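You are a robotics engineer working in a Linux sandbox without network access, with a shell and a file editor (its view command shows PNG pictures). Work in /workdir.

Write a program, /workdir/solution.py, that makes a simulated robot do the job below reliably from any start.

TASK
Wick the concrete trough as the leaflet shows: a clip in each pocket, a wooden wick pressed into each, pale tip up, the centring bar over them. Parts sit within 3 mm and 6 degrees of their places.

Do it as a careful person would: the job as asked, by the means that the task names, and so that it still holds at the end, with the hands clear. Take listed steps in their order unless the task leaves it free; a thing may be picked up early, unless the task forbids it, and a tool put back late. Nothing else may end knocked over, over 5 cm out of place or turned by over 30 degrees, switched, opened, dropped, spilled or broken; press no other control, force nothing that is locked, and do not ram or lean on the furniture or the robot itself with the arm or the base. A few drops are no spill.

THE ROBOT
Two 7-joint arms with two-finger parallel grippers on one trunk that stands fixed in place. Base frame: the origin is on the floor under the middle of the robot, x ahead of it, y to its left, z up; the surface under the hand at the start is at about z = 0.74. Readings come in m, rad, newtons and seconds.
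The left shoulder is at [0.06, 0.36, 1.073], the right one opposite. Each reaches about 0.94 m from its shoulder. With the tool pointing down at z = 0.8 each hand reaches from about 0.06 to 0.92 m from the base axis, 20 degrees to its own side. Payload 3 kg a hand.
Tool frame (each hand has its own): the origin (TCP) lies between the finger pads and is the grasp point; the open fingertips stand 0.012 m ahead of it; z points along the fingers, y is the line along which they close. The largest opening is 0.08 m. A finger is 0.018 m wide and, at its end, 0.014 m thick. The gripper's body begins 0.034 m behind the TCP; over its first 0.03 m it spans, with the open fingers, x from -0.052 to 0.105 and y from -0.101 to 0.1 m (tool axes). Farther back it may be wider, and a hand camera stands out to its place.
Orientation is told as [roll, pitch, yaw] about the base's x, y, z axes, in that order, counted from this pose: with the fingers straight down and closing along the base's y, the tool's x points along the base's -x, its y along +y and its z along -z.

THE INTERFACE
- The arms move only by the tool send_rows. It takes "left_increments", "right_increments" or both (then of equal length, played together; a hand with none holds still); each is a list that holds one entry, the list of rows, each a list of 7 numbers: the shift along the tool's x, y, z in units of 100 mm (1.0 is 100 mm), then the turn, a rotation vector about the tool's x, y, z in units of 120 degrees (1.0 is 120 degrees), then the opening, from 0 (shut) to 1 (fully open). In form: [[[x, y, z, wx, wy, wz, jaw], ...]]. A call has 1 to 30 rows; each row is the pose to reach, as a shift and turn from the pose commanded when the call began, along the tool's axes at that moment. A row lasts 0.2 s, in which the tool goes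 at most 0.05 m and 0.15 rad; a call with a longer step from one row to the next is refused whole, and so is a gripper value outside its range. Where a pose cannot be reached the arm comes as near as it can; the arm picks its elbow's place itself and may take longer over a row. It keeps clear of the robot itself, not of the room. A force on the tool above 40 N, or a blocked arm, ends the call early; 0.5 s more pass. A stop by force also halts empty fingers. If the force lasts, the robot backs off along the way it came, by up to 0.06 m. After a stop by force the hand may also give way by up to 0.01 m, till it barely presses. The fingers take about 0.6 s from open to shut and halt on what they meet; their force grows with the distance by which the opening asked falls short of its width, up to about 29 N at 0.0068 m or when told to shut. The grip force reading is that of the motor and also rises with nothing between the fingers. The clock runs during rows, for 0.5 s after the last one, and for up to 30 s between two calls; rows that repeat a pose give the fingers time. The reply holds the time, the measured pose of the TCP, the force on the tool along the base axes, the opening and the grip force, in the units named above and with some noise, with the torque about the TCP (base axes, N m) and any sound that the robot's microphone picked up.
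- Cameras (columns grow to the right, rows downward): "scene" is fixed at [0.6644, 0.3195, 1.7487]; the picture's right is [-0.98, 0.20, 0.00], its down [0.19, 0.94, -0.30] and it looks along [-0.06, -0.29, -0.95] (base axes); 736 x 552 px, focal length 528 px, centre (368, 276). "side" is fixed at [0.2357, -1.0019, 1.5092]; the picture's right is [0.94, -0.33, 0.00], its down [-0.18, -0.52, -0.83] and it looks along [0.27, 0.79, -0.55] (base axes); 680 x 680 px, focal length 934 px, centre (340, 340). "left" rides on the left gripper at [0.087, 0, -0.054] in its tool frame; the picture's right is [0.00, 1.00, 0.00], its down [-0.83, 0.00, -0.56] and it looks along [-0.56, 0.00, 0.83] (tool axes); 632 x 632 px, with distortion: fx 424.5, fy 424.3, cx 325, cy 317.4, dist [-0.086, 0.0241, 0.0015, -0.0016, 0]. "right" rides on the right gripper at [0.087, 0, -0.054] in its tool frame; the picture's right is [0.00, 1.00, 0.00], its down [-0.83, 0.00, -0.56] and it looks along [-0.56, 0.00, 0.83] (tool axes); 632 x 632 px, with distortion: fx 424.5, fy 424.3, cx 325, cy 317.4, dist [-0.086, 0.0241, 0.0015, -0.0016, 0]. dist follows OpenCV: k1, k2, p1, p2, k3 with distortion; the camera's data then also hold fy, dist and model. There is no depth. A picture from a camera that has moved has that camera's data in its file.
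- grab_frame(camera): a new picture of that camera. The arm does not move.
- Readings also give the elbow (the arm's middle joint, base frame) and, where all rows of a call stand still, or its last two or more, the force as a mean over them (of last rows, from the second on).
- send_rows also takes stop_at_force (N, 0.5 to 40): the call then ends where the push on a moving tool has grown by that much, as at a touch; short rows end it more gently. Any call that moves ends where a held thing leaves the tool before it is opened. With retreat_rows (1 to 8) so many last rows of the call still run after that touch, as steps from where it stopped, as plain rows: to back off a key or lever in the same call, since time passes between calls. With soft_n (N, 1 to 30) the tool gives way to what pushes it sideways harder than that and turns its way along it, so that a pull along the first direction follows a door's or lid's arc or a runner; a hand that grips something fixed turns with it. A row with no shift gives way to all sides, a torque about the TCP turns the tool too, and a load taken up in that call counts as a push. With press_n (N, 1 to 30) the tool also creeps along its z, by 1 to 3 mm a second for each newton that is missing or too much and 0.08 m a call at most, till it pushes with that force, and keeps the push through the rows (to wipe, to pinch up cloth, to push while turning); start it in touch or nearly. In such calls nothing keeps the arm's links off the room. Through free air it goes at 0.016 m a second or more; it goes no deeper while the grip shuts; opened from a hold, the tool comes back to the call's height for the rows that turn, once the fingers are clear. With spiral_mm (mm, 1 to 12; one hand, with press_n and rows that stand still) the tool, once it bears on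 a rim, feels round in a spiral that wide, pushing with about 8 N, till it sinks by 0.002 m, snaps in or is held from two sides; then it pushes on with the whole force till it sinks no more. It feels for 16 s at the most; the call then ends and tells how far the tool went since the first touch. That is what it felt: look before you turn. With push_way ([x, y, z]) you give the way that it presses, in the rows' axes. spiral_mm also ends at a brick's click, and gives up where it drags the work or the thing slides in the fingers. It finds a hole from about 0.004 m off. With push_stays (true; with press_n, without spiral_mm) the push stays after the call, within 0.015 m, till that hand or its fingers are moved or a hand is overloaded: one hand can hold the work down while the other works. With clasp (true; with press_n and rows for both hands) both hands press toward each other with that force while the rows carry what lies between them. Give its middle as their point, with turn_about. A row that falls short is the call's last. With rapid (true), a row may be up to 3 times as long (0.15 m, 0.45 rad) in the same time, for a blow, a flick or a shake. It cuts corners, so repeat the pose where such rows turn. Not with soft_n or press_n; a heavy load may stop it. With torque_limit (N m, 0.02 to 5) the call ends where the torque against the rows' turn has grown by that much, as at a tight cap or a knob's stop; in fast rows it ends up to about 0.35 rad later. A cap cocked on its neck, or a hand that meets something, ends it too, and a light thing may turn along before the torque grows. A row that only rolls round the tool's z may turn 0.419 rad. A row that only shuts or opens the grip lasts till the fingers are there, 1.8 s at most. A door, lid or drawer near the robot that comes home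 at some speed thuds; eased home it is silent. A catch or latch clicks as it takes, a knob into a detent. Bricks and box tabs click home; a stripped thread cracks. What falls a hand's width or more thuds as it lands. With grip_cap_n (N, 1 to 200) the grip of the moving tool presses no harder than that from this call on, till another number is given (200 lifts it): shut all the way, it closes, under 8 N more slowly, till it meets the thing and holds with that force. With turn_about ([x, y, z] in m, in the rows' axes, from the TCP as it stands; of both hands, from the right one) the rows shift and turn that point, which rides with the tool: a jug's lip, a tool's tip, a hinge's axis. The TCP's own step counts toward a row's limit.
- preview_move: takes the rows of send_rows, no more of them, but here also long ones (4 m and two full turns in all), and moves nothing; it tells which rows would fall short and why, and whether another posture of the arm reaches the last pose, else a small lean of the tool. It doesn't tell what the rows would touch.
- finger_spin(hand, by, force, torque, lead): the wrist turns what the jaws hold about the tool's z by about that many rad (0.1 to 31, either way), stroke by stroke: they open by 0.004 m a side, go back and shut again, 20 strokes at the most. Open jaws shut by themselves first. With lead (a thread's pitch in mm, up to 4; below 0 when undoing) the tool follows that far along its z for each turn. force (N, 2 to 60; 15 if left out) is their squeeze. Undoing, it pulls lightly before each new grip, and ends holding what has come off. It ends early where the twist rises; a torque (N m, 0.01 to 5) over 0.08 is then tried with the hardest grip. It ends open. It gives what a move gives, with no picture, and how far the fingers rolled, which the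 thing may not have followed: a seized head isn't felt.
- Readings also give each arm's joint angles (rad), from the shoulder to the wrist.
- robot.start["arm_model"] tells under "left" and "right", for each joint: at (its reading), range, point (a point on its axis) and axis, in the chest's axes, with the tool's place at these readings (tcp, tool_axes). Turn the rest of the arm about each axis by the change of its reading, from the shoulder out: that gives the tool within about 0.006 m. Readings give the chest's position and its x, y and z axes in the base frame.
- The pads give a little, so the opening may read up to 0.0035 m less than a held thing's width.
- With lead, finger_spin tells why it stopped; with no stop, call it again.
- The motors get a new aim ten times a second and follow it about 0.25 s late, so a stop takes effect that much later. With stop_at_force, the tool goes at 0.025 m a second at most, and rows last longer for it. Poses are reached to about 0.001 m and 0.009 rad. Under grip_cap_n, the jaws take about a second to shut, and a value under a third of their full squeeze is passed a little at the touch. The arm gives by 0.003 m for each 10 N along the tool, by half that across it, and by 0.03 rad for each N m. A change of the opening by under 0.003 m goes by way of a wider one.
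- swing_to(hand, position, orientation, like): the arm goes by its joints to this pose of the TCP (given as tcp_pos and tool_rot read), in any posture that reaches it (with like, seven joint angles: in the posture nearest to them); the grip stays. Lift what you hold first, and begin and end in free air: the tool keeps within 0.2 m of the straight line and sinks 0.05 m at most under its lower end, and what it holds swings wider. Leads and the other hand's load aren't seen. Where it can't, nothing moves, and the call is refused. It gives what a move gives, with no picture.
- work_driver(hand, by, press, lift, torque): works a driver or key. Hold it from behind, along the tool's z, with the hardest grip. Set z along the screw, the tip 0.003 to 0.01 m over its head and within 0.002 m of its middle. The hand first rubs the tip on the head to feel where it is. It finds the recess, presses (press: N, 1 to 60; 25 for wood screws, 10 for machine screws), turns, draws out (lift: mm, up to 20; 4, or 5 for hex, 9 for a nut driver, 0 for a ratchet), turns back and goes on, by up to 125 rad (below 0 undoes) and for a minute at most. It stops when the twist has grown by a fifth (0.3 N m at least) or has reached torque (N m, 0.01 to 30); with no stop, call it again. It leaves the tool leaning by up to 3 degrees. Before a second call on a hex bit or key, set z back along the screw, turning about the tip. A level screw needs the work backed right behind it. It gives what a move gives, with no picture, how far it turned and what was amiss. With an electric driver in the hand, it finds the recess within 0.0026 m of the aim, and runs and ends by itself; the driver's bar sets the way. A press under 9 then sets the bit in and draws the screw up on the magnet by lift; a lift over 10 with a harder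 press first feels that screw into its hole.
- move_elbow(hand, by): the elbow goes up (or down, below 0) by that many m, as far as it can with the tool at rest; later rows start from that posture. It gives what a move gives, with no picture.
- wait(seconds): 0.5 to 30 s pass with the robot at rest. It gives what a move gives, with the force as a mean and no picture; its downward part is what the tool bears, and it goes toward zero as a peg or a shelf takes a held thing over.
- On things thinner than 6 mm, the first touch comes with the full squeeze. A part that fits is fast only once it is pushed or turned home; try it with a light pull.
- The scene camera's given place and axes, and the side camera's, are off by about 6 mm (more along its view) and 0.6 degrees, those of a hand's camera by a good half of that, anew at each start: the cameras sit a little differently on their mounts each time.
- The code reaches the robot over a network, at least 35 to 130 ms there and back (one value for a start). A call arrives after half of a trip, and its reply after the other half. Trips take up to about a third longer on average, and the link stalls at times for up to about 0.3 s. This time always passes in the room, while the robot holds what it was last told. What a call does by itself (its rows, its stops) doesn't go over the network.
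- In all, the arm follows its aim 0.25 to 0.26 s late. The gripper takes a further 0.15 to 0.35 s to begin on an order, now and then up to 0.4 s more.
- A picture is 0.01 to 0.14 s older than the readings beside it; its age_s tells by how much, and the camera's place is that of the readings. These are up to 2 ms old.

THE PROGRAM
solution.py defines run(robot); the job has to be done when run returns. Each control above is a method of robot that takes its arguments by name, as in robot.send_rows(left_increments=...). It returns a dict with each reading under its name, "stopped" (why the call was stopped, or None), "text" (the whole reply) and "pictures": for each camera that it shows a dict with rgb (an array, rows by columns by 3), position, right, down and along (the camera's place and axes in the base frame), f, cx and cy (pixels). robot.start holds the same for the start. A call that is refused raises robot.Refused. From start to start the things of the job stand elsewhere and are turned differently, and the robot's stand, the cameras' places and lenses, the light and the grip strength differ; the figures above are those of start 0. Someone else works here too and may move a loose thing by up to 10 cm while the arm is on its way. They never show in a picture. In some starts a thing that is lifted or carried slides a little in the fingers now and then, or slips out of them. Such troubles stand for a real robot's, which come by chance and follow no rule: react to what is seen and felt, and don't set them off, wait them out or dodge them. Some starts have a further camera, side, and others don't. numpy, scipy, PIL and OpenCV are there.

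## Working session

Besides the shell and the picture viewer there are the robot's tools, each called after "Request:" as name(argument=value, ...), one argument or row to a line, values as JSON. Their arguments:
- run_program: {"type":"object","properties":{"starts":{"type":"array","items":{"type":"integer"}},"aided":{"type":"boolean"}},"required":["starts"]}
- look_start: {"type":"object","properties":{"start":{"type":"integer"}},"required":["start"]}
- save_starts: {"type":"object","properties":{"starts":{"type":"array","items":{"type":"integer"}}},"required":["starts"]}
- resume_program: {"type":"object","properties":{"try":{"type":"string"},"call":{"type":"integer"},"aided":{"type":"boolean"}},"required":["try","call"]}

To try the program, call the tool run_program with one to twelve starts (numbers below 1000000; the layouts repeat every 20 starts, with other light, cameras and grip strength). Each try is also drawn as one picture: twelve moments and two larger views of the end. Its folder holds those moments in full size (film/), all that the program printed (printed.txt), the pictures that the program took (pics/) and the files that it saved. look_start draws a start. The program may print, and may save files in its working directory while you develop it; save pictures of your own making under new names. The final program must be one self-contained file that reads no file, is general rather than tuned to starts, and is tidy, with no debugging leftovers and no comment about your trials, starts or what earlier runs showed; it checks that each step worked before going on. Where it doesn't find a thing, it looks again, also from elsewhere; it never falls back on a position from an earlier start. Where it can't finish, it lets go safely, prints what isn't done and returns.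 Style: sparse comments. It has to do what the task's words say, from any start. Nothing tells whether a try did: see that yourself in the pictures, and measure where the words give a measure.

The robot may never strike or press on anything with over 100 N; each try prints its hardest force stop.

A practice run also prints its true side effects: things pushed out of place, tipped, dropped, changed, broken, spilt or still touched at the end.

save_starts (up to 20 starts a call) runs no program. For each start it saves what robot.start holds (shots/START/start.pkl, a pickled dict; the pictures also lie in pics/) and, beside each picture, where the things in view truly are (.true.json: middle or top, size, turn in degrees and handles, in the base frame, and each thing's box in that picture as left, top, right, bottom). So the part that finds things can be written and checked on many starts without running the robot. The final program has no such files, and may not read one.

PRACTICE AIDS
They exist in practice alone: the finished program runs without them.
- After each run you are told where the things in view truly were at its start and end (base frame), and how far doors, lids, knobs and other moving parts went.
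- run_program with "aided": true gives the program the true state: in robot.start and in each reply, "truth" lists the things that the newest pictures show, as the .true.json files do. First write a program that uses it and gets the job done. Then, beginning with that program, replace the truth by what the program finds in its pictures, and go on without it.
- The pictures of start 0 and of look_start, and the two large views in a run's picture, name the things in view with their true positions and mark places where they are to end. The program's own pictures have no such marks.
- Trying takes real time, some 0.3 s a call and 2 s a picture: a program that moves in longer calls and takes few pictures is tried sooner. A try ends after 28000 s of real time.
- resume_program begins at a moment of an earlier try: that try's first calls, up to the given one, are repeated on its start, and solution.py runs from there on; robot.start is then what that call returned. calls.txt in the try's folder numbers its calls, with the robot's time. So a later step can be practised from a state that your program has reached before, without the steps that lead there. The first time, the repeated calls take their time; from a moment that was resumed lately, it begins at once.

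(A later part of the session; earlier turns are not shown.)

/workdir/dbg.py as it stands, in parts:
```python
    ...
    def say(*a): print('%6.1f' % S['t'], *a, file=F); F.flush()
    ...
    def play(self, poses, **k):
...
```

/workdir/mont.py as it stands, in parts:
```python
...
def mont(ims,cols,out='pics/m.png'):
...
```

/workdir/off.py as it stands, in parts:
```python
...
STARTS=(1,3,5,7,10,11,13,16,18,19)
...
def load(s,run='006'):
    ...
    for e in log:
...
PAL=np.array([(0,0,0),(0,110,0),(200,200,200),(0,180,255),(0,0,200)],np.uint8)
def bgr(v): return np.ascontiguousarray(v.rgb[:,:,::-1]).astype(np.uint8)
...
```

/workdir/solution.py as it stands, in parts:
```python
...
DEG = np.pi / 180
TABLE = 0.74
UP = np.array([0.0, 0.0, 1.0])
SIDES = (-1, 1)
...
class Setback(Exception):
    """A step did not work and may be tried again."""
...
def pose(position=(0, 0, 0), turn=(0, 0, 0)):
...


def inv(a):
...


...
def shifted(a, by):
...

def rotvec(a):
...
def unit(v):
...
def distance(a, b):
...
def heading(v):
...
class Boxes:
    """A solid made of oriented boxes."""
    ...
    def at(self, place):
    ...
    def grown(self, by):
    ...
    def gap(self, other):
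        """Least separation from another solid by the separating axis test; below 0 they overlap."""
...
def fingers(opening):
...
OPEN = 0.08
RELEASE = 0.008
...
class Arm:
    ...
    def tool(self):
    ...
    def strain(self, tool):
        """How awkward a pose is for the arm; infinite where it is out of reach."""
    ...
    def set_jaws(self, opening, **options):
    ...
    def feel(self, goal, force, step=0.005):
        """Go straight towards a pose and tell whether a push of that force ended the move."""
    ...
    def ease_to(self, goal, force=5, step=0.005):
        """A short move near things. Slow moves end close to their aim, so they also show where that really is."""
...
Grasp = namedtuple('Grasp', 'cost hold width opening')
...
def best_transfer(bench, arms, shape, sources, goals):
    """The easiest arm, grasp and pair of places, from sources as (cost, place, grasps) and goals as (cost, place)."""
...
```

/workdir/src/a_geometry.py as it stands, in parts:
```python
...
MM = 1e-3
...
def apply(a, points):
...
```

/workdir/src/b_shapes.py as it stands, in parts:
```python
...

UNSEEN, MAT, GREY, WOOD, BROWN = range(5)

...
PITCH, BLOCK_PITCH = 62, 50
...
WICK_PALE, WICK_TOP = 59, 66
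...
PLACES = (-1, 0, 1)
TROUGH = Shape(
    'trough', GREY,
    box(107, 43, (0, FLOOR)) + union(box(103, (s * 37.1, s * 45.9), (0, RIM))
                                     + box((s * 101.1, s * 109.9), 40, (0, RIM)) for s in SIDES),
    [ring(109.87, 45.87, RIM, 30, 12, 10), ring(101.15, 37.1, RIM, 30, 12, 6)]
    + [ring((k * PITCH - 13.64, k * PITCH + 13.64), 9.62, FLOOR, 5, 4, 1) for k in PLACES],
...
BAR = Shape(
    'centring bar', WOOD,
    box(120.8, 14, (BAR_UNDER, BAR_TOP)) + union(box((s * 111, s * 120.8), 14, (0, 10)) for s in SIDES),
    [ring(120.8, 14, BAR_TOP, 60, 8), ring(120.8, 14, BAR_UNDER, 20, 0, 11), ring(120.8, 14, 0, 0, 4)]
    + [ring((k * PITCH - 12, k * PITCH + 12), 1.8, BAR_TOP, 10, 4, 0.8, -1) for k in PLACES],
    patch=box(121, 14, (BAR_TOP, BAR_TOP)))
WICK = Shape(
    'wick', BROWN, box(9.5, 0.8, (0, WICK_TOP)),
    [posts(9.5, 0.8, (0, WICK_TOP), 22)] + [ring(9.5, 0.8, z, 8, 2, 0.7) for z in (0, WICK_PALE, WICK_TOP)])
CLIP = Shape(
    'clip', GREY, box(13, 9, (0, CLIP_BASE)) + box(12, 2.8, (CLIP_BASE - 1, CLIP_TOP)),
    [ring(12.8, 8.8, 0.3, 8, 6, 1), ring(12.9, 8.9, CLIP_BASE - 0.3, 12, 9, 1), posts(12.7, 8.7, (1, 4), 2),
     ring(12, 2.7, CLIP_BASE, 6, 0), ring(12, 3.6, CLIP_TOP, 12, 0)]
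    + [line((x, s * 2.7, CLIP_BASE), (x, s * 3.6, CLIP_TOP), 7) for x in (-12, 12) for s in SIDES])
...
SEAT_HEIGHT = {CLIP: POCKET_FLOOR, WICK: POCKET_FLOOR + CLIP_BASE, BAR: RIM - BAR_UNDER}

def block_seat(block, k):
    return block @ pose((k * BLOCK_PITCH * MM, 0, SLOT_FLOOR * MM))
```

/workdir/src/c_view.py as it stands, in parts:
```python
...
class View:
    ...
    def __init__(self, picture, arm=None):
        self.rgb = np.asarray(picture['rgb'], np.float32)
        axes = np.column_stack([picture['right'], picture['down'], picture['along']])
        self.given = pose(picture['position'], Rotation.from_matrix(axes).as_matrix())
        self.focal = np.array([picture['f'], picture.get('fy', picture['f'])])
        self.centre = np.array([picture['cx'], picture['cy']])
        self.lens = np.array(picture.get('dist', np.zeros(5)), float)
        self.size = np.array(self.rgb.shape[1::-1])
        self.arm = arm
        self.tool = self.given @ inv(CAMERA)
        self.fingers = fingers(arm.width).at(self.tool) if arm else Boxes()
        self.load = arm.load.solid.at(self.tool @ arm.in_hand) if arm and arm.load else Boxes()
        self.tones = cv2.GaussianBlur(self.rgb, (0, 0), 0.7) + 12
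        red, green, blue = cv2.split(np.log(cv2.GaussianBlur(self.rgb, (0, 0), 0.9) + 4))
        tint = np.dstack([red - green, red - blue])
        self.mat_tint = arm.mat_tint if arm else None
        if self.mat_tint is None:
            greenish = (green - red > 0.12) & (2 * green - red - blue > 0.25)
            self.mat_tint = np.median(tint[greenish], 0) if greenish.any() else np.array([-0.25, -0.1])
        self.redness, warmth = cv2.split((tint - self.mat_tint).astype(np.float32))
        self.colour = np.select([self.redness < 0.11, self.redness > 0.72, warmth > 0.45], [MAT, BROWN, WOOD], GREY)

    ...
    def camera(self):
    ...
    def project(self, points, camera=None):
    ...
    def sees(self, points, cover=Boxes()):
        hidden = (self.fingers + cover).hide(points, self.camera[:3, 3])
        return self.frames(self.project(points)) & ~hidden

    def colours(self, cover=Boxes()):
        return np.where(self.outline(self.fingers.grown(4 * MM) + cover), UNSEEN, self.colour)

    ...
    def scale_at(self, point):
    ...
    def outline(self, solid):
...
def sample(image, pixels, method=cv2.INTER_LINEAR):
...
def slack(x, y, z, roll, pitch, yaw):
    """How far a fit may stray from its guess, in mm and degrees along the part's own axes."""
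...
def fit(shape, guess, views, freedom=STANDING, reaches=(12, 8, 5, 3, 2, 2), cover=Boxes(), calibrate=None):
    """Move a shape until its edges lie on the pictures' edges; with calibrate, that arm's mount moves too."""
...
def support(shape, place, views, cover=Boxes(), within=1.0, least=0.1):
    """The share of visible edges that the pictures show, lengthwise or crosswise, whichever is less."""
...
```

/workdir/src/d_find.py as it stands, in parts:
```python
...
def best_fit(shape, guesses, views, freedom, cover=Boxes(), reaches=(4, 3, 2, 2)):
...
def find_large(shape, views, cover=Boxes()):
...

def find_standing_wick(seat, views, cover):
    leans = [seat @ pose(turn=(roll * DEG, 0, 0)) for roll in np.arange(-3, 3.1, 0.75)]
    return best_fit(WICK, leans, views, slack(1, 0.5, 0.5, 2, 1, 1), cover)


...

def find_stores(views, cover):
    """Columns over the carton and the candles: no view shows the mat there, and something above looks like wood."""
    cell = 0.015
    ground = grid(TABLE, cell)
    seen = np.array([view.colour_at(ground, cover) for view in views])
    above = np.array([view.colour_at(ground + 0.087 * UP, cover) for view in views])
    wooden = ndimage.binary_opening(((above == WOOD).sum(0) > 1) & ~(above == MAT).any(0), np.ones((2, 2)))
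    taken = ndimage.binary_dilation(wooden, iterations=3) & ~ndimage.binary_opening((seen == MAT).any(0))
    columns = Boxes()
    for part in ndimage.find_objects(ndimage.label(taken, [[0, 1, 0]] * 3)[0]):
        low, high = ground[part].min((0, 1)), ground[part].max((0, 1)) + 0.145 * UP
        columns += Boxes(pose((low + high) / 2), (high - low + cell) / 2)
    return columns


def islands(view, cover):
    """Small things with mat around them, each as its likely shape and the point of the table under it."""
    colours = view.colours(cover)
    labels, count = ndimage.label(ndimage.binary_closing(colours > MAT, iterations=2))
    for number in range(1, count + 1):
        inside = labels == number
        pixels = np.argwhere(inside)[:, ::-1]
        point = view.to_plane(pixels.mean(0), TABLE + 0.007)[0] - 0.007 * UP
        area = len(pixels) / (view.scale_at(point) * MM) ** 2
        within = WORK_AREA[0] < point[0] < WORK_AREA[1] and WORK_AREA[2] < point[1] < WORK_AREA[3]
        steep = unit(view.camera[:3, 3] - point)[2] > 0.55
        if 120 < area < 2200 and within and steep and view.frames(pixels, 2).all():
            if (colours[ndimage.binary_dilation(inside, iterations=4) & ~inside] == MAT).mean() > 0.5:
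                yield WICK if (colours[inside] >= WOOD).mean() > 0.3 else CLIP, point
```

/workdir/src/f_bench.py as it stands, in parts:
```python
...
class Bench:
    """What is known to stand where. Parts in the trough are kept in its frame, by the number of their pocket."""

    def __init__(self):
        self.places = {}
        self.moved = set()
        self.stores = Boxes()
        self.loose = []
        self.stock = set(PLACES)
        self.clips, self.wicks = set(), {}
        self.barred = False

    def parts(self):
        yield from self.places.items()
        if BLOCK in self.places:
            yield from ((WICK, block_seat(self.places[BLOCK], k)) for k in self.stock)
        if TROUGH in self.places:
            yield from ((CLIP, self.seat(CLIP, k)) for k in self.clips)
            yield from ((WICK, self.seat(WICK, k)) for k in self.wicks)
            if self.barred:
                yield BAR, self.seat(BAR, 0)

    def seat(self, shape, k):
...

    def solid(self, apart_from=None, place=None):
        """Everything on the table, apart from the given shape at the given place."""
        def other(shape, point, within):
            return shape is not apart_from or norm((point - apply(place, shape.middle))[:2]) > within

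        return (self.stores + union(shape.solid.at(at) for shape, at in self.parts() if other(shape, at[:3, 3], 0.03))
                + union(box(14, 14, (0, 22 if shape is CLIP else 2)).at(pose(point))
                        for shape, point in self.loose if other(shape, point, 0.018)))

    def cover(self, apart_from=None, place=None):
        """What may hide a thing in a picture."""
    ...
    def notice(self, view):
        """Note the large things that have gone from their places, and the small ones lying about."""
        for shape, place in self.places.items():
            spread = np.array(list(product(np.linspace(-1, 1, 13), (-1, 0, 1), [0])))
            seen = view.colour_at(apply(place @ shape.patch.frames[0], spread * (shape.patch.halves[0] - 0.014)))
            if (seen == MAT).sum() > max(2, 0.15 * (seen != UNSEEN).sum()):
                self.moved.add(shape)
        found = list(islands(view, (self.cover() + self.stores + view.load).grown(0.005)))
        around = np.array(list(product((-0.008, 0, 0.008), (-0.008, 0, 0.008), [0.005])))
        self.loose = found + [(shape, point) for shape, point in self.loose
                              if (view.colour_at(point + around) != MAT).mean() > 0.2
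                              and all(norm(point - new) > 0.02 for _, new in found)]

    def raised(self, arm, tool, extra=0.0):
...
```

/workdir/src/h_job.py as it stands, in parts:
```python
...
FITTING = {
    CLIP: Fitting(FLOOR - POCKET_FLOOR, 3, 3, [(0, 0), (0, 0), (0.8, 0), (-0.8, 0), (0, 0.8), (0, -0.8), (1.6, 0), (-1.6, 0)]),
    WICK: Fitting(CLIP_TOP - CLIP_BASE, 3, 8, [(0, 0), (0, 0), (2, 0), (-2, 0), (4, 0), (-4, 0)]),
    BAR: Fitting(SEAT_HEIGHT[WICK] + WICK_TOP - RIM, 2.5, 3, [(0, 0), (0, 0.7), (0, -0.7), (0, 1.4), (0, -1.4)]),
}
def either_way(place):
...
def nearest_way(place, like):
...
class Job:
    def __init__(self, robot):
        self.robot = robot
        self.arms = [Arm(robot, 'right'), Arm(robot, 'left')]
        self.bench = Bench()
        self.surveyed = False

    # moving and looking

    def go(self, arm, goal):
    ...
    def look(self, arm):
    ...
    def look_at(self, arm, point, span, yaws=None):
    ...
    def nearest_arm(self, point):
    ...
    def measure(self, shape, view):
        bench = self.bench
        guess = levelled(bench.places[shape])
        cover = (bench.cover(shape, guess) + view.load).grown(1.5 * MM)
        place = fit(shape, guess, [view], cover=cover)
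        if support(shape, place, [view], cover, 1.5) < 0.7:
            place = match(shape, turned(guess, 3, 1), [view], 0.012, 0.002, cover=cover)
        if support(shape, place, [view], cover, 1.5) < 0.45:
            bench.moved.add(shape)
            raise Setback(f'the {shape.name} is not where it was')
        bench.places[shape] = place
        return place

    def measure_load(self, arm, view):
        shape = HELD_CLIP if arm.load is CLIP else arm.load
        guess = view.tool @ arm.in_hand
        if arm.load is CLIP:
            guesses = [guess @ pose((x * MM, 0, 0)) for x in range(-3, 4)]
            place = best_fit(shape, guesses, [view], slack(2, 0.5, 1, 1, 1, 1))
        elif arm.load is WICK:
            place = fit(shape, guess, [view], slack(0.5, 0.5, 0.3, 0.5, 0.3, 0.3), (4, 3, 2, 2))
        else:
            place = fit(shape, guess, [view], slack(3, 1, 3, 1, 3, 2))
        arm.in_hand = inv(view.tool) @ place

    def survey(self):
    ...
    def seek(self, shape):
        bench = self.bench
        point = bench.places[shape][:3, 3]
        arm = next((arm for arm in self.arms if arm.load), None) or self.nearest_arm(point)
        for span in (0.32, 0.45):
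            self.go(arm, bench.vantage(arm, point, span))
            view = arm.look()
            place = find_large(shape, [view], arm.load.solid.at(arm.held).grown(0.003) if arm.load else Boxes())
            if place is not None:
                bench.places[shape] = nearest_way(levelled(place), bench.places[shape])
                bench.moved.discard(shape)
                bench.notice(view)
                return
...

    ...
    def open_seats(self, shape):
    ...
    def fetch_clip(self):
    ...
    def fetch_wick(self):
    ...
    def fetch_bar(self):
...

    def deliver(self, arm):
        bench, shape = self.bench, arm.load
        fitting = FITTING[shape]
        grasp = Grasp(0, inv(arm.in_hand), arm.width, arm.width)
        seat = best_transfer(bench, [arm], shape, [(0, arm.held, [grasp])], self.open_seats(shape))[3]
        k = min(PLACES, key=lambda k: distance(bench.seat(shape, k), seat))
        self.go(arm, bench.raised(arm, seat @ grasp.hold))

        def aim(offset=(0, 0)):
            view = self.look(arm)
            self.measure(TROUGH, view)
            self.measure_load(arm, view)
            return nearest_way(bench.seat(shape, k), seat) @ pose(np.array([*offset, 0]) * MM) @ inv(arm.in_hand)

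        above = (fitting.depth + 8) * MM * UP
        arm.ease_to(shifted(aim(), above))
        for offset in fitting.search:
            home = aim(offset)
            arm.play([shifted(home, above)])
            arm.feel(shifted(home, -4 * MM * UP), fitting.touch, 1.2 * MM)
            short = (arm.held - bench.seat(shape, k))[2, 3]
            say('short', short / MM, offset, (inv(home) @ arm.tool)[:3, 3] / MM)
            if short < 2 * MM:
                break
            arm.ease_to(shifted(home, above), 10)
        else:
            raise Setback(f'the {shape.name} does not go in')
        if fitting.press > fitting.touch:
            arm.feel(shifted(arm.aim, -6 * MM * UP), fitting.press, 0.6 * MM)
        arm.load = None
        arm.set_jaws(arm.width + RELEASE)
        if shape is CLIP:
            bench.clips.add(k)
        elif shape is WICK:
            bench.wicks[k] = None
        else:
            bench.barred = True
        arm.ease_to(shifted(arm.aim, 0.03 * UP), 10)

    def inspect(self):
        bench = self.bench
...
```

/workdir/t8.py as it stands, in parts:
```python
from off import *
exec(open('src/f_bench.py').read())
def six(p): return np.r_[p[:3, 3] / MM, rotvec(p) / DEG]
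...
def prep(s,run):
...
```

```bash
cd /workdir && cat > t9.py <<'E'
from t8 import *
ims=[]
for run,s,idx in (('009',16,(50,44)),('009',2,(41,))):
    A,V=prep(s,run)
    for i in idx:
        v=V[i]; ims+=[bgr(v),PAL[v.colour]]
        B=v.e['places']['wick block']; b=Bench(); b.places[TROUGH]=v.e['places']['trough']
        for k in PLACES:
            w=b.seat(WICK,k) if i==50 else block_seat(B,k)
            px=v.project(apply(w,np.array([(0,0,z) for z in (25,35,45,55,62.5)])*MM))
            print(s,i,k,sample(v.redness,px[None])[0],sample(v.rgb,px[None])[0][[2,4]].ravel())
mont([cv2.resize(i,(400,400)) for i in ims],4)
for s in STARTS:
    A,V=load(s)
    for v in V:
        ws=[t for t in v.truth or [] if 'wick' in t['name'] and 'block' not in t['name']]
        if len(ws)==3 and v.arm and v.scale_at(np.array(ws[0]['centre']))>1500:
            px=v.project(np.array([[np.add(t['centre'],(0,0,z)) for z in(0.005,.0295)] for t in ws]))
            print(s,v.tag,sample(v.redness,px).T.ravel(),sample(v.rgb,px)[1].ravel()); break
E
python t9.py
```

```text
16 50 -1 [0.63 0.66 0.7  0.73 0.29] [ 77.77  48.88  33.88 140.37 137.08 115.71]
16 50 0 [0.6  0.64 0.68 0.71 0.3 ] [ 70.16  45.14  31.16 142.92 138.45 116.92]
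16 50 1 [0.6  0.66 0.71 0.72 0.29] [ 73.05  45.18  31.18 140.69 137.34 114.34]
16 44 -1 [ 0.52  0.43  0.44  0.12 -0.  ] [189.06 154.72 106.44  74.69  96.69  84.  ]
16 44 0 [0.57 0.61 0.44 0.44 0.43] [174.06 142.03  97.03 179.44 147.5  101.  ]
16 44 1 [0.52 0.52 0.55 0.57 0.54] [58.97 41.33 25.02 77.42 55.78 34.82]
2 41 -1 [0.77 0.76 0.77 0.34 0.34] [ 76.88  48.94  29.38 163.46 165.65 147.72]
2 41 0 [0.51 0.52 0.54 0.54 0.54] [112.52  91.62  61.   112.08  91.24  57.24]
2 41 1 [0.73 0.74 0.76 0.35 0.31] [ 78.79  50.79  29.64 158.2  165.09 149.14]
```

View /workdir/pics/m.png

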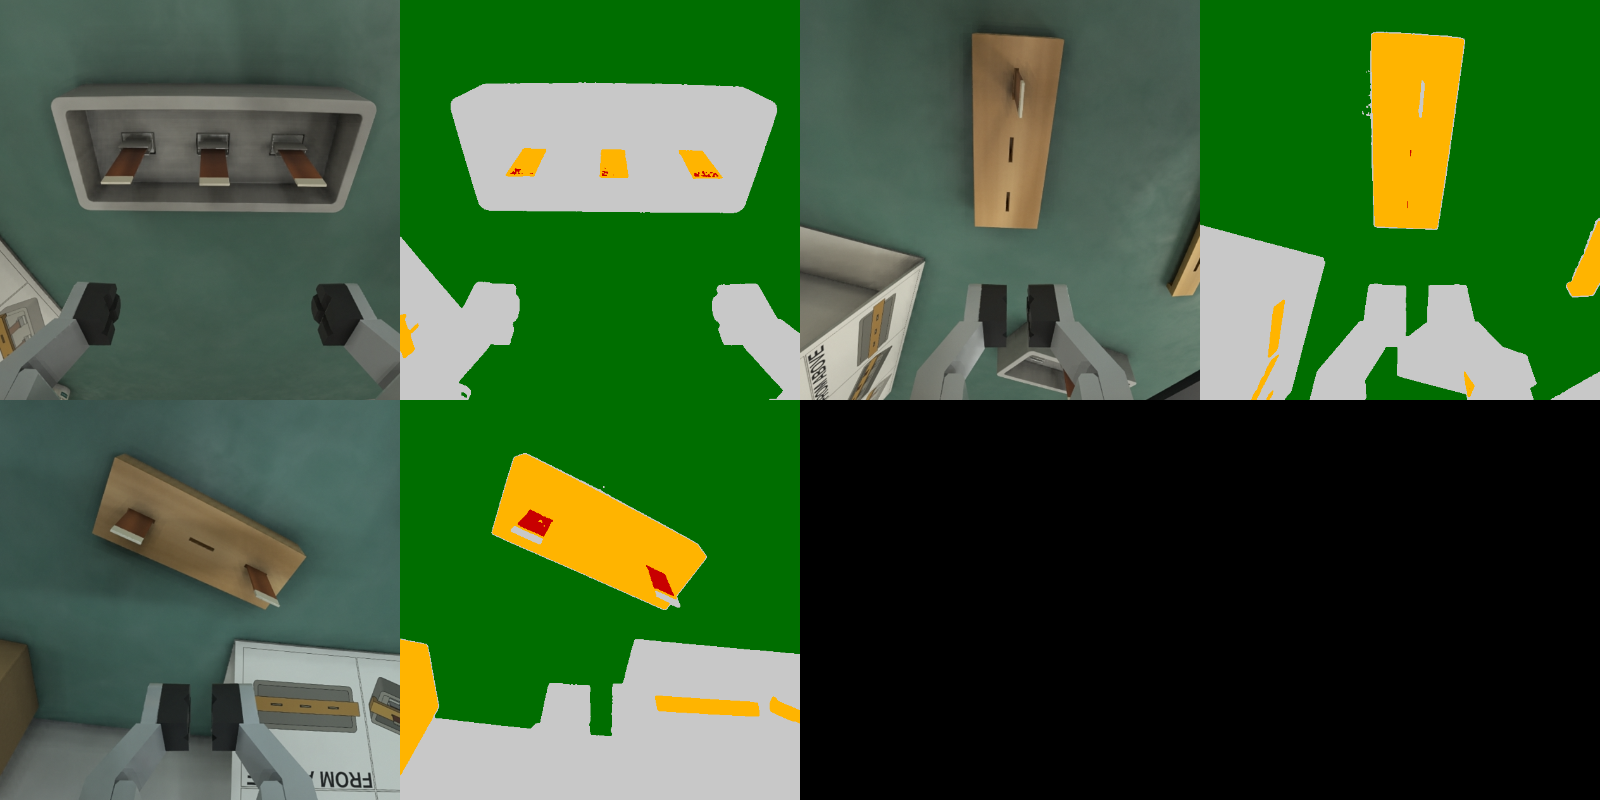

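```bash
cd /workdir && python - <<'E'
import re
def sub(f,a,b,n=1):
    s=open(f).read(); assert a in s,(f,a); open(f,'w').write(s.replace(a,b) if n==0 else s.replace(a,b,n))
sub('src/b_shapes.py','UNSEEN, MAT, GREY, WOOD, BROWN = range(5)','UNSEEN, MAT, GREY, WOOD = range(4)')
sub('src/b_shapes.py',"'wick', BROWN,","'wick', WOOD,")
sub('src/b_shapes.py',"def block_seat(","def seat(shape, k):\n    \"\"\"Where a part belongs in the trough's frame.\"\"\"\n    return pose((k * PITCH * MM, 0, SEAT_HEIGHT[shape] * MM))\n\n\ndef block_seat(")
sub('src/c_view.py',"np.select([self.redness < 0.11, self.redness > 0.72, warmth > 0.45], [MAT, BROWN, WOOD], GREY)","np.select([redness < 0.11, warmth > 0.45], [MAT, WOOD], GREY)")
sub('src/c_view.py',"self.redness, warmth =","redness, warmth =")
sub('src/c_view.py',"self.load = arm.load.solid.at(self.tool @ arm.in_hand) if","self.load = arm.load.solid.at(self.tool @ arm.in_hand).grown(1.5 * MM) if")
sub('src/c_view.py',"hidden = (self.fingers + cover)","hidden = (self.fingers + self.load + cover)")
sub('src/c_view.py',"self.outline(self.fingers.grown(4 * MM) + cover)","self.outline((self.fingers + self.load).grown(4 * MM) + cover)")
s=open('src/d_find.py').read()
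a=s.index('def find_standing_wick'); b=s.index('def find_stores')
s=s[:a]+'''def find_standing(shape, place, views, cover):
    """A part that should stand at about that place, or None."""
    guesses = [place]
    if shape is WICK:
        guesses = [place @ pose(turn=(roll * DEG, pitch * DEG, 0)) for roll in (-3, 0, 3) for pitch in range(-8, 9, 4)]
    found = best_fit(shape, guesses, views, slack(1, 1, 2, 2, 2, 2), cover)
    shown = support(shape, found, views, cover) > 0.48 and (shape is not WICK or tip_is_pale(found, views, cover))
    return found if shown else None


def tip_is_pale(place, views, cover):
    points = apply(place, np.array(list(product((-5, 0, 5), [0], (WICK_PALE + 3.5, WICK_PALE - 6)))) * MM)
    facing = [view for view in views if view.sees(points, cover).all()
              and abs(unit(view.camera[:3, 3] - points[0]) @ place[:3, 1]) > 0.15]
    tones = [sample(view.tones, view.project(points).reshape(3, 2, 2)).mean((0, 2)) for view in facing]
    return bool(tones) and np.median([tip / body for tip, body in tones]) > 1.4


'''+s[b:]
s=s.replace("(colours[inside] >= WOOD)","(colours[inside] == WOOD)")
open('src/d_find.py','w').write(s)
sub('src/f_bench.py',"""        self.clips, self.wicks = set(), {}
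        self.barred = False
""","        self.fitted = {}\n")
s=open('src/f_bench.py').read()
a=s.index('        if TROUGH in self.places:'); b=s.index('    def solid(')
s=s[:a]+'''        yield from ((shape, self.places[TROUGH] @ at) for (shape, _), at in self.fitted.items())

    def missing(self, shape):
        return [k for k in ([0] if shape is BAR else PLACES) if (shape, k) not in self.fitted]

    def target(self, shape, k):
        """Where to aim a part: at its seat, or for the bar along the line of the wicks' tips."""
        place = self.places[TROUGH] @ seat(shape, k)
        if shape is not BAR:
            return place
        x, y, _ = np.transpose([apply(self.fitted[WICK, n], WICK_TOP * MM * UP) for n in PLACES])
        slope = (y[2] - y[0]) / (x[2] - x[0])
        return place @ pose((0, (y - slope * x)[:2].mean(), 0), (0, 0, slope))

'''+s[b:]
s=s.replace("(self.cover() + self.stores + view.load).grown(0.005)","(self.cover() + self.stores).grown(0.005)")
s=s.replace("Parts in the trough are kept in its frame, by the number of their pocket.","Fitted parts are kept in the trough's frame, by shape and pocket.")
open('src/f_bench.py','w').write(s)

f='src/h_job.py'
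sub(f,"cover = (bench.cover(shape, guess) + view.load).grown(1.5 * MM)","cover = bench.cover(shape, guess)")
sub(f,"        guess = view.tool @ arm.in_hand\n","        guess, view.load = view.tool @ arm.in_hand, Boxes()\n")
sub(f,"find_large(shape, [view], arm.load.solid.at(arm.held).grown(0.003) if arm.load else Boxes())","find_large(shape, [view])")
sub(f,"""        bench = self.bench
        numbers = {CLIP: set(PLACES) - bench.clips, WICK: bench.clips - set(bench.wicks), BAR: {0}}[shape]
        return [(0, place) for k in numbers for place in either_way(bench.seat(shape, k))]""","""        return [(0, place) for k in self.bench.missing(shape) for place in either_way(self.bench.target(shape, k))]""")
s=open(f).read()
a=s.index('    def deliver(')
s=s[:a]+'''    def deliver(self, arm):
        bench, shape = self.bench, arm.load
        fitting = FITTING[shape]
        grasp = Grasp(0, inv(arm.in_hand), arm.width, arm.width)
        goal = best_transfer(bench, [arm], shape, [(0, arm.held, [grasp])], self.open_seats(shape))[3]
        k = min(PLACES, key=lambda k: distance(bench.target(shape, k), goal))
        over = bench.raised(arm, goal @ grasp.hold)
        if shape is BAR:
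            beside = [shifted(over, side * 0.065 * goal[:3, 1] + 0.05 * UP) @ pose((-0.07, 0, 0)) for side in SIDES]
            self.go(arm, min(beside, key=lambda tool: arm.strain(tool) - 100 * min(0.03, arm.solid(tool).gap(bench.solid()))))
            self.measure(TROUGH, self.look(arm))
        self.go(arm, over)

        def aim(offset=(0, 0)):
            view = self.look(arm)
            if shape is BAR:
                before = bench.places[TROUGH]
                bench.places[TROUGH] = fit(TROUGH, before, [view], slack(0.01, 5, 0.3, 0.1, 0.05, 2), (6, 4, 3, 2, 2))
                say('sides', (inv(before) @ bench.places[TROUGH])[:3, 3] / MM, rotvec(inv(before) @ bench.places[TROUGH]) / DEG)
            else:
                self.measure(TROUGH, view)
            self.measure_load(arm, view)
            return nearest_way(bench.target(shape, k), goal) @ pose(np.array([*offset, 0]) * MM) @ inv(arm.in_hand)

        above = (fitting.depth + 8) * MM * UP
        arm.ease_to(shifted(aim(), above))
        for offset in fitting.search:
            home = aim(offset)
            arm.play([shifted(home, above)])
            arm.feel(shifted(home, -4 * MM * UP), fitting.touch, 1.2 * MM)
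            short = (arm.held - bench.target(shape, k))[2, 3]
            say('short %.1f' % (short / MM), offset, (inv(home) @ arm.tool)[:3, 3] / MM)
            if short < 2 * MM:
                break
            arm.ease_to(shifted(home, above), 10)
        else:
            raise Setback(f'the {shape.name} does not go in')
        if fitting.press > fitting.touch:
            arm.feel(shifted(arm.aim, -6 * MM * UP), fitting.press, 0.6 * MM)
        arm.load = None
        arm.set_jaws(arm.width + RELEASE)
        bench.fitted[shape, k] = seat(shape, k)
        self.checked = bool(bench.missing(shape))
        arm.ease_to(shifted(arm.aim, 0.03 * UP), 10)

    def inspect(self):
        bench = self.bench
        trough = bench.places[TROUGH]
        point = apply(trough, (0, 0, 0.04))
        arm = self.nearest_arm(point)
        arm.opening = OPEN
        along, views = heading(trough[:3, 0]), []
        for turn in (0.6, 1.57, 2.5):
            views.append(self.look_at(arm, point, 0.2, [along + turn, along + turn + np.pi]))
            self.measure(TROUGH, views[-1])
        trough = bench.places[TROUGH] = fit(TROUGH, bench.places[TROUGH], views, cover=bench.cover(TROUGH, trough))
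        for shape, k in list(bench.fitted):
            place = trough @ seat(shape, k)
            found = find_standing(shape, place, views, bench.cover(shape, place))
            if found is None:
                say('MISSING', shape.name, k)
            else:
                bench.fitted[shape, k] = inv(trough) @ found
                say('  seen', shape.name, k, (inv(place) @ found)[:3, 3] / MM, rotvec(inv(place) @ found) / DEG,
                    '%.2f' % support(shape, found, views, bench.cover(shape, place)))
        self.checked = True

    def step(self):
        bench = self.bench
        loaded = [arm for arm in self.arms if arm.load]
        if not self.surveyed:
            self.survey()
        elif bench.moved:
            self.seek(next(iter(bench.moved)))
        elif loaded:
            self.deliver(loaded[0])
        elif not self.checked:
            self.inspect()
        elif bench.missing(CLIP):
            self.fetch_clip()
        elif bench.missing(WICK):
            self.fetch_wick()
        elif bench.missing(BAR):
            self.fetch_bar()
        else:
            return True
        return False


def run(robot):
    job = Job(robot)
    setbacks = 0
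    while setbacks < 5:
        try:
            if job.step():
                break
        except (Setback, robot.Refused) as setback:
            print('Setback:', setback)
            setbacks += 1
            if isinstance(setback, Slip):
                for arm in job.arms:
                    if arm.load:
                        arm.load, arm.opening = None, OPEN
                        job.look_at(arm, np.r_[arm.tool[:2, 3], TABLE], 0.25)
                        job.inspect()
                break
    for arm in job.arms:
        job.go(arm, arm.rest)
'''
s=s.replace("        self.surveyed = False\n\n    # moving","        self.surveyed, self.checked = False, True\n\n    # moving")
open(f,'w').write(s)
E
cat > sub.py <<'E'
def sub(f,a,b,n=1):
    s=open(f).read(); assert a in s,(f,a); open(f,'w').write(s.replace(a,b) if n==0 else s.replace(a,b,n))
def cut(f,a,b,new):
    s=open(f).read(); i=s.index(a); j=s.index(b,i+1) if b else len(s); open(f,'w').write(s[:i]+new+s[j:])
E
cat src/*.py dbg.py > solution.py && python -c "import solution"
```

```text
(no output)
```

Request:
run_program(
  starts=[16,2,4,6],
  aided=true,
)

```text
start 16: the program ran to its end; ended at 358 s after 188 calls; force stops 0; side effects: none; picture: runs/010_start16/film.png
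truly, at the start (base frame, m): concrete trough middle [0.494, 0.131, 0.763], turned -11.0 degrees; wick clip middle [0.608, -0.067, 0.751], turned 112.0 degrees; wick clip middle [0.706, 0.056, 0.751], turned 150.0 degrees; wick clip middle [0.583, 0.244, 0.751], turned 6.0 degrees; centring bar middle [0.493, -0.186, 0.748], turned 116.0 degrees; wooden wick middle [0.709, -0.133, 0.781], turned -71.0 degrees; wooden wick middle [0.725, -0.18, 0.781], turned -71.0 degrees; wooden wick middle [0.741, -0.227, 0.781], turned -71.0 degrees; leaflet middle [0.849, 0.208, 0.873], turned -88.0 degrees; wick block middle [0.726, -0.18, 0.753], turned -71.0 degrees
truly, at the end (base frame, m): concrete trough middle [0.494, 0.131, 0.763], turned -11.0 degrees; wick clip middle [0.433, 0.142, 0.758], turned 170.0 degrees; wick clip middle [0.494, 0.131, 0.758], turned 170.0 degrees; wick clip middle [0.555, 0.12, 0.758], turned -10.0 degrees; centring bar middle [0.494, 0.132, 0.785], turned 169.0 degrees; wooden wick middle [0.433, 0.142, 0.786], turned -11.0 degrees; wooden wick middle [0.494, 0.131, 0.786], turned -10.0 degrees; wooden wick middle [0.555, 0.12, 0.786], turned -11.0 degrees
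cpu 37 s, robot 358 s, 61 pictures

start 2: the program ran to its end; ended at 476 s after 258 calls; force stops 0; side effects: none; picture: runs/010_start2/film.png
truly, at the start (base frame, m): concrete trough middle [0.59, -0.001, 0.763], turned -3.0 degrees; wick clip middle [0.763, -0.005, 0.751], turned -141.0 degrees; wick clip middle [0.495, 0.273, 0.751], turned 52.0 degrees; wick clip middle [0.683, 0.216, 0.751], turned -138.0 degrees; centring bar middle [0.586, -0.2, 0.748], turned 124.0 degrees; wooden wick middle [0.785, -0.163, 0.781], turned -108.0 degrees; wooden wick middle [0.77, -0.211, 0.781], turned -108.0 degrees; wooden wick middle [0.754, -0.258, 0.781], turned -108.0 degrees; wick block middle [0.771, -0.211, 0.753], turned -108.0 degrees
truly, at the end (base frame, m): concrete trough middle [0.59, -0.001, 0.763], turned -3.0 degrees; wick clip middle [0.652, -0.005, 0.758], turned 177.0 degrees; wick clip middle [0.528, 0.003, 0.758], turned 177.0 degrees; wick clip middle [0.59, -0.001, 0.758], turned 177.0 degrees; centring bar middle [0.589, 0.0, 0.785], turned 177.0 degrees; wooden wick middle [0.528, 0.003, 0.786], turned 177.0 degrees; wooden wick middle [0.652, -0.005, 0.786], turned 177.0 degrees; wooden wick middle [0.59, -0.001, 0.786], turned 177.0 degrees
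Setback: the wick does not go in
Setback: the wick does not go in
cpu 41 s, robot 476 s, 79 pictures

start 4: the program ran to its end; ended at 409 s after 207 calls; force stops 0; side effects: none; picture: runs/010_start4/film.png
truly, at the start (base frame, m): concrete trough middle [0.516, 0.078, 0.763], turned 172.0 degrees; wick clip middle [0.691, 0.189, 0.751], turned 177.0 degrees; wick clip middle [0.535, 0.367, 0.751], turned -110.0 degrees; wick clip middle [0.625, 0.286, 0.751], turned 116.0 degrees; centring bar middle [0.549, -0.175, 0.748], turned -103.0 degrees; wooden wick middle [0.65, -0.093, 0.781], turned -94.0 degrees; wooden wick middle [0.647, -0.143, 0.781], turned -94.0 degrees; wooden wick middle [0.644, -0.193, 0.781], turned -94.0 degrees; wick block middle [0.648, -0.143, 0.753], turned -94.0 degrees; leaflet middle [0.841, 0.003, 0.873], turned -94.0 degrees; sealed wax carton middle [0.888, -0.4, 0.81], turned -96.0 degrees
truly, at the end (base frame, m): concrete trough middle [0.516, 0.078, 0.763], turned 172.0 degrees; wick clip middle [0.577, 0.07, 0.758], turned 172.0 degrees; wick clip middle [0.454, 0.087, 0.758], turned -8.0 degrees; wick clip middle [0.516, 0.078, 0.758], turned 172.0 degrees; centring bar middle [0.515, 0.08, 0.785], turned -8.0 degrees; wooden wick middle [0.577, 0.07, 0.786], turned -8.0 degrees; wooden wick middle [0.454, 0.087, 0.786], turned -8.0 degrees; wooden wick middle [0.516, 0.079, 0.786], turned -8.0 degrees
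Setback: something has been moved
cpu 40 s, robot 409 s, 66 pictures

start 6: the program ran to its end; ended at 370 s after 194 calls; force stops 0; side effects: none; picture: runs/010_start6/film.png
truly, at the start (base frame, m): concrete trough middle [0.605, 0.016, 0.763], turned -47.0 degrees; wick clip middle [0.636, 0.221, 0.751], turned 18.0 degrees; wick clip middle [0.594, 0.318, 0.751], turned 108.0 degrees; wick clip middle [0.424, 0.352, 0.751], turned 118.0 degrees; centring bar middle [0.53, -0.223, 0.748], turned 129.0 degrees; wooden wick middle [0.715, -0.156, 0.781], turned -83.0 degrees; wooden wick middle [0.721, -0.205, 0.781], turned -83.0 degrees; wooden wick middle [0.727, -0.255, 0.781], turned -83.0 degrees; wick block middle [0.722, -0.205, 0.753], turned -83.0 degrees
truly, at the end (base frame, m): concrete trough middle [0.605, 0.016, 0.763], turned -47.0 degrees; wick clip middle [0.562, 0.061, 0.758], turned -47.0 degrees; wick clip middle [0.605, 0.016, 0.758], turned 133.0 degrees; wick clip middle [0.647, -0.03, 0.758], turned 133.0 degrees; centring bar middle [0.529, -0.222, 0.748], turned 129.0 degrees; wooden wick middle [0.562, 0.061, 0.786], turned -47.0 degrees; wooden wick middle [0.605, 0.016, 0.786], turned -47.0 degrees; wooden wick middle [0.647, -0.03, 0.786], turned -47.0 degrees
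Setback: the centring bar slipped out of the fingers
cpu 39 s, robot 370 s, 64 pictures
```

```bash
cd /workdir && for s in 16 2 4 6; do echo == $s; grep -E 'short|seen|MISS|sides|!|load' runs/010_start$s/log.txt | cut -c1-130 | awk -v s=$s '{ if (s==2 && $1>170 && $1<400) print; else if (/bar|sides|short|MISS|!/) print }'; done; grep -B6 -A2 Slip runs/010_start6/log.txt
```

```text
== 16
  87.7 short 0.1 (0, 0) [ 0.36 -0.32 -0.06]
 118.8 short 0.1 (0, 0) [-0.22 -0.23 -0.12]
 152.4 short -0.3 (0, 0) [-0.29 -0.14  0.33]
 202.8 short 1.3 (0, 0) [ 0.06 -0.29 -1.25]
 239.1 short 1.5 (0, 0) [-0.17 -0.03 -1.54]
 275.0 short 0.5 (0, 0) [-0.11 -0.9  -0.52]
 325.9 sides [ 0.    0.24 -0.09] [ 0.01 -0.   -0.06]
 325.9   load centring bar change [-0.24 -0.5   0.29 -0.57 -0.19  0.23] sup 0.50 [1.04 1.63 0.27]
 327.6 sides [ 0.   -0.18 -0.29] [ 0.01 -0.    0.  ]
 327.6   load centring bar change [ 0.18 -0.06 -0.05 -0.26  0.05 -0.  ] sup 0.65 [0.46 1.94 0.66]
 334.7 short 0.5 (0, 0) [-0.01  0.42 -0.5 ]
 349.3 MISSING clip 1
 349.3 MISSING clip 0
 349.3 MISSING clip -1
 349.3   seen centring bar 0 [0.19 0.36 0.22] [-0.24  0.03 -0.14] 0.97
== 2
  95.2 short 6.3 (0, 0) [-1.71  0.55 -6.17]
 100.5 short 0.3 (0, 0) [-0.03 -0.36 -0.34]
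 139.9 short -0.1 (0, 0) [-0.16 -0.55  0.07]
 172.8   load clip change [-0.45  0.01  0.14 -0.01  0.32  0.06] sup 0.85 [0.02 0.7  0.84]
 176.1 short 4.9 (0, 0) [-0.46 -0.23 -4.87]
 177.2   load clip change [ 0.39 -0.02 -0.13 -0.02 -0.22  0.01] sup 0.94 [-0.27  1.12  1.41]
 180.9 short 5.1 (0, 0) [ 0.07 -0.35 -5.05]
 182.0   load clip change [ 0.06 -0.05 -0.13 -0.09  0.16 -0.05] sup 0.80 [-0.34  0.2   1.56]
 186.3 short -0.2 (0.8, 0) [0.37 0.22 0.16]
 201.4   seen clip 1 [ 0.24 -0.38 -2.4 ] [ 0.88 -0.54 -0.41] 0.68
 201.4   seen clip 0 [-0.15 -0.12  1.17] [-0.57 -0.56  0.65] 0.61
 201.4   seen clip -1 [-0.28  0.18  0.27] [-0.03  0.6   2.26] 0.75
 227.0   load wick change [-0.28  0.06 -0.07 -0.02 -0.01 -0.16] sup 0.89 [ 1.17  0.24 -1.22]
 230.4   load wick change [-0.24 -0.08 -0.17 -0.06 -0.08 -0.06] sup 0.85 [ 1.17  0.21 -0.73]
 236.6 short 2.4 (0, 0) [-0.39 -0.13 -2.41]
 238.3   load wick change [-0.16  0.03 -0.12  0.02 -0.09  0.03] sup 0.65 [ 0.61 -0.2  -0.75]
 243.5 short 6.8 (0, 0) [ 1.16  0.1  -6.78]
 245.0   load wick change [ 0.06  0.04  0.06  0.04 -0.02  0.02] sup 0.70 [ 1.55 -0.15 -0.55]
 249.8 short 8.2 (2, 0) [-0.52 -0.42 -8.17]
 251.3   load wick change [-0.   -0.   -0.02 -0.01 -0.01  0.01] sup 0.68 [ 1.1  -0.17 -1.5 ]
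 256.3 short 8.0 (-2, 0) [-0.12  0.51 -7.99]
 257.8   load wick change [ 0.05 -0.01  0.05 -0.01 -0.03 -0.01] sup 0.68 [ 0.51  0.42 -0.9 ]
 262.6 short 8.3 (4, 0) [-0.02 -0.2  -8.29]
 264.2   load wick change [-0.02  0.01 -0.06  0.01  0.03  0.01] sup 0.70 [ 0.63 -0.14 -1.09]
 269.1 short 8.0 (-4, 0) [ 0.05 -0.32 -7.98]
 270.7 !  Setback('the wick does not go in')
 272.4   load wick change [-0.    0.09 -0.02  0.07  0.03  0.03] sup 0.75 [ 0.28  0.28 -0.93]
 275.8   load wick change [ 0.05 -0.08  0.05 -0.06 -0.02  0.01] sup 0.70 [ 1.06  0.08 -0.67]
 281.6 short 2.2 (0, 0) [ 0.14  0.14 -2.19]
 283.4   load wick change [ 0.02 -0.01  0.02 -0.01 -0.04 -0.01] sup 0.72 [ 0.66  0.49 -1.18]
 288.3 short 7.6 (0, 0) [-1.06  0.25 -7.61]
 289.9   load wick change [ 0.02 -0.    0.02 -0.   -0.04  0.  ] sup 0.70 [ 1.33  0.22 -1.32]
 294.8 short 8.3 (2, 0) [ 0.39  0.24 -8.32]
 296.4   load wick change [ 0.01  0.   -0.02  0.02 -0.   -0.02] sup 0.70 [ 1.07  0.42 -0.74]
 301.1 short 7.7 (-2, 0) [ 0.62  0.1  -7.68]
 302.7   load wick change [-0.02 -0.01 -0.06 -0.    0.04  0.01] sup 0.70 [ 0.92  0.52 -0.59]
 307.6 short 7.9 (4, 0) [-0.58 -0.74 -7.9 ]
 309.2   load wick change [ 0.05  0.    0.05  0.   -0.03  0.01] sup 0.68 [ 0.81 -0.1  -0.83]
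 314.2 short 8.0 (-4, 0) [ 0.47  0.57 -8.  ]
 315.7 !  Setback('the wick does not go in')
 317.5   load wick change [-0.03  0.09 -0.02  0.07  0.01  0.02] sup 0.68 [ 0.69  0.35 -0.98]
 320.6   load wick change [ 0.03 -0.09  0.03 -0.07 -0.03 -0.01] sup 0.68 [ 0.77  0.68 -1.03]
 325.6 short 6.8 (0, 0) [-0.29 -0.56 -6.76]
 327.1   load wick change [ 0.02  0.    0.03 -0.   -0.04  0.01] sup 0.72 [ 0.69  0.39 -0.84]
 333.3 short 2.0 (0, 0) [ 0.53  0.08 -1.99]
 359.1   load wick change [ 0.11  0.04  0.01 -0.03 -0.05 -0.11] sup 0.82 [0.27 0.68 0.21]
 362.2   load wick change [ 0.15 -0.03  0.19 -0.03  0.09 -0.07] sup 0.85 [-0.21  0.44 -0.36]
 368.3 short 1.0 (0, 0) [-0.07 -0.18 -1.03]
 395.2   load wick change [ 0.3   0.06  0.15 -0.01  0.14 -0.04] sup 0.85 [ 0.71  0.44 -0.28]
 398.6   load wick change [ 0.11 -0.08  0.04 -0.05  0.04 -0.06] sup 0.83 [ 0.21  0.22 -0.38]
 404.7 short 1.3 (0, 0) [-0.26  0.45 -1.28]
 443.5 sides [ 0.   -0.34 -0.42] [-0.    0.01 -0.03]
 443.5   load centring bar change [ 0.22  0.28  0.16  0.64  0.1  -0.1 ] sup 0.85 [ 1.04  0.57 -0.76]
 445.0 sides [ 0.    0.03 -0.14] [-0.    0.01 -0.01]
 445.0   load centring bar change [ 0.07  0.09 -0.01  0.4   0.02  0.01] sup 0.85 [ 0.89  0.27 -0.86]
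 452.1 short 0.9 (0, 0) [-0.41 -0.65 -0.91]
 468.0 MISSING clip 1
 468.0 MISSING clip 0
 468.0 MISSING clip -1
 468.0   seen centring bar 0 [-0.54  0.25  0.45] [-0.69  0.07 -0.08] 0.96
== 4
  90.2 short 4.6 (0, 0) [-0.62  0.17 -4.56]
  95.2 short 4.6 (0, 0) [-0.23 -0.24 -4.62]
 101.1 short -0.2 (0.8, 0) [ 0.23 -0.21  0.21]
 136.2 short 0.1 (0, 0) [ 0.35 -0.01 -0.08]
 174.5 short 0.0 (0, 0) [-0.82  0.31 -0.03]
 219.8 short 1.1 (0, 0) [-0.47 -0.17 -1.08]
 263.5 short 1.4 (0, 0) [ 0.62 -0.03 -1.39]
 300.7 short 1.3 (0, 0) [ 1.28 -0.13 -1.25]
 334.1 !  Setback('something has been moved')
 376.3 sides [ 0.   -0.05 -0.34] [-0.01 -0.01 -0.06]
 376.3   load centring bar change [ 0.01  0.6  -0.07  0.96  0.01 -0.03] sup 0.80 [-0.45 -1.07 -0.22]
 378.2 sides [ 0.   -0.19 -0.18] [ 0.   -0.   -0.02]
 378.2   load centring bar change [ 0.04  0.08  0.    0.36 -0.01 -0.01] sup 0.65 [-0.35 -1.41  0.38]
 385.4 short 0.5 (0, 0) [ 0.08  0.44 -0.55]
 400.2 MISSING clip 1
 400.2 MISSING clip 0
 400.2 MISSING clip -1
 400.2   seen centring bar 0 [-0.89  1.18  0.46] [ 0.36 -0.02  0.01] 0.88
== 6
  92.0 short 5.0 (0, 0) [ 0.07  1.24 -5.03]
  96.8 short 5.1 (0, 0) [ 0.   -0.48 -5.14]
 102.8 short -0.3 (0.8, 0) [-0.08 -0.11  0.29]
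 135.5 short 4.8 (0, 0) [ 0.28 -0.41 -4.83]
 140.3 short 4.9 (0, 0) [ 0.4  -0.62 -4.96]
 145.3 short 5.1 (0.8, 0) [-0.04  0.19 -5.11]
 151.2 short 0.0 (-0.8, 0) [-0.81 -0.15 -0.02]
 185.3 short -0.4 (0, 0) [-0.44 -0.2   0.41]
 234.9 short 1.2 (0, 0) [-0.32  0.83 -1.23]
 269.1 short 1.4 (0, 0) [ 1.52 -0.01 -1.37]
 302.9 short 0.6 (0, 0) [-0.1  -0.27 -0.55]
 348.8 !  Slip('the centring bar slipped out of the fingers')
 340.5   meas centring bar [ 0.11  0.09 -0.56  0.   -0.02 -0.01] sup 1.00
 343.0 #180   . l 8 [ 528.7 -221.3  756.2] w41.6 e-1.1,1.8,1.3  stop=5  
 344.7 #181   . l 3 [ 528.7 -221.3  756.3] w27.8 e-0.8,1.3,1.1   
 346.5 #182   . l 6 [ 528.2 -221.2  777.5] w27.8 e-1.3,1.4,0.3  stop=10  
 346.5 > deliver left
 348.8 #183   . l 20 [ 527.8 -221.3  901.7] w0.1 e-170.1,-232.5,3.0  STOP the held thing left the  
 348.8 !  Slip('the centring bar slipped out of the fingers')
 350.4 #184   . l 4 [ 520.5 -208.6  913.4] w80.0 e0.2,-0.1,-1.1   
 350.4 #185 pic 60 left
```

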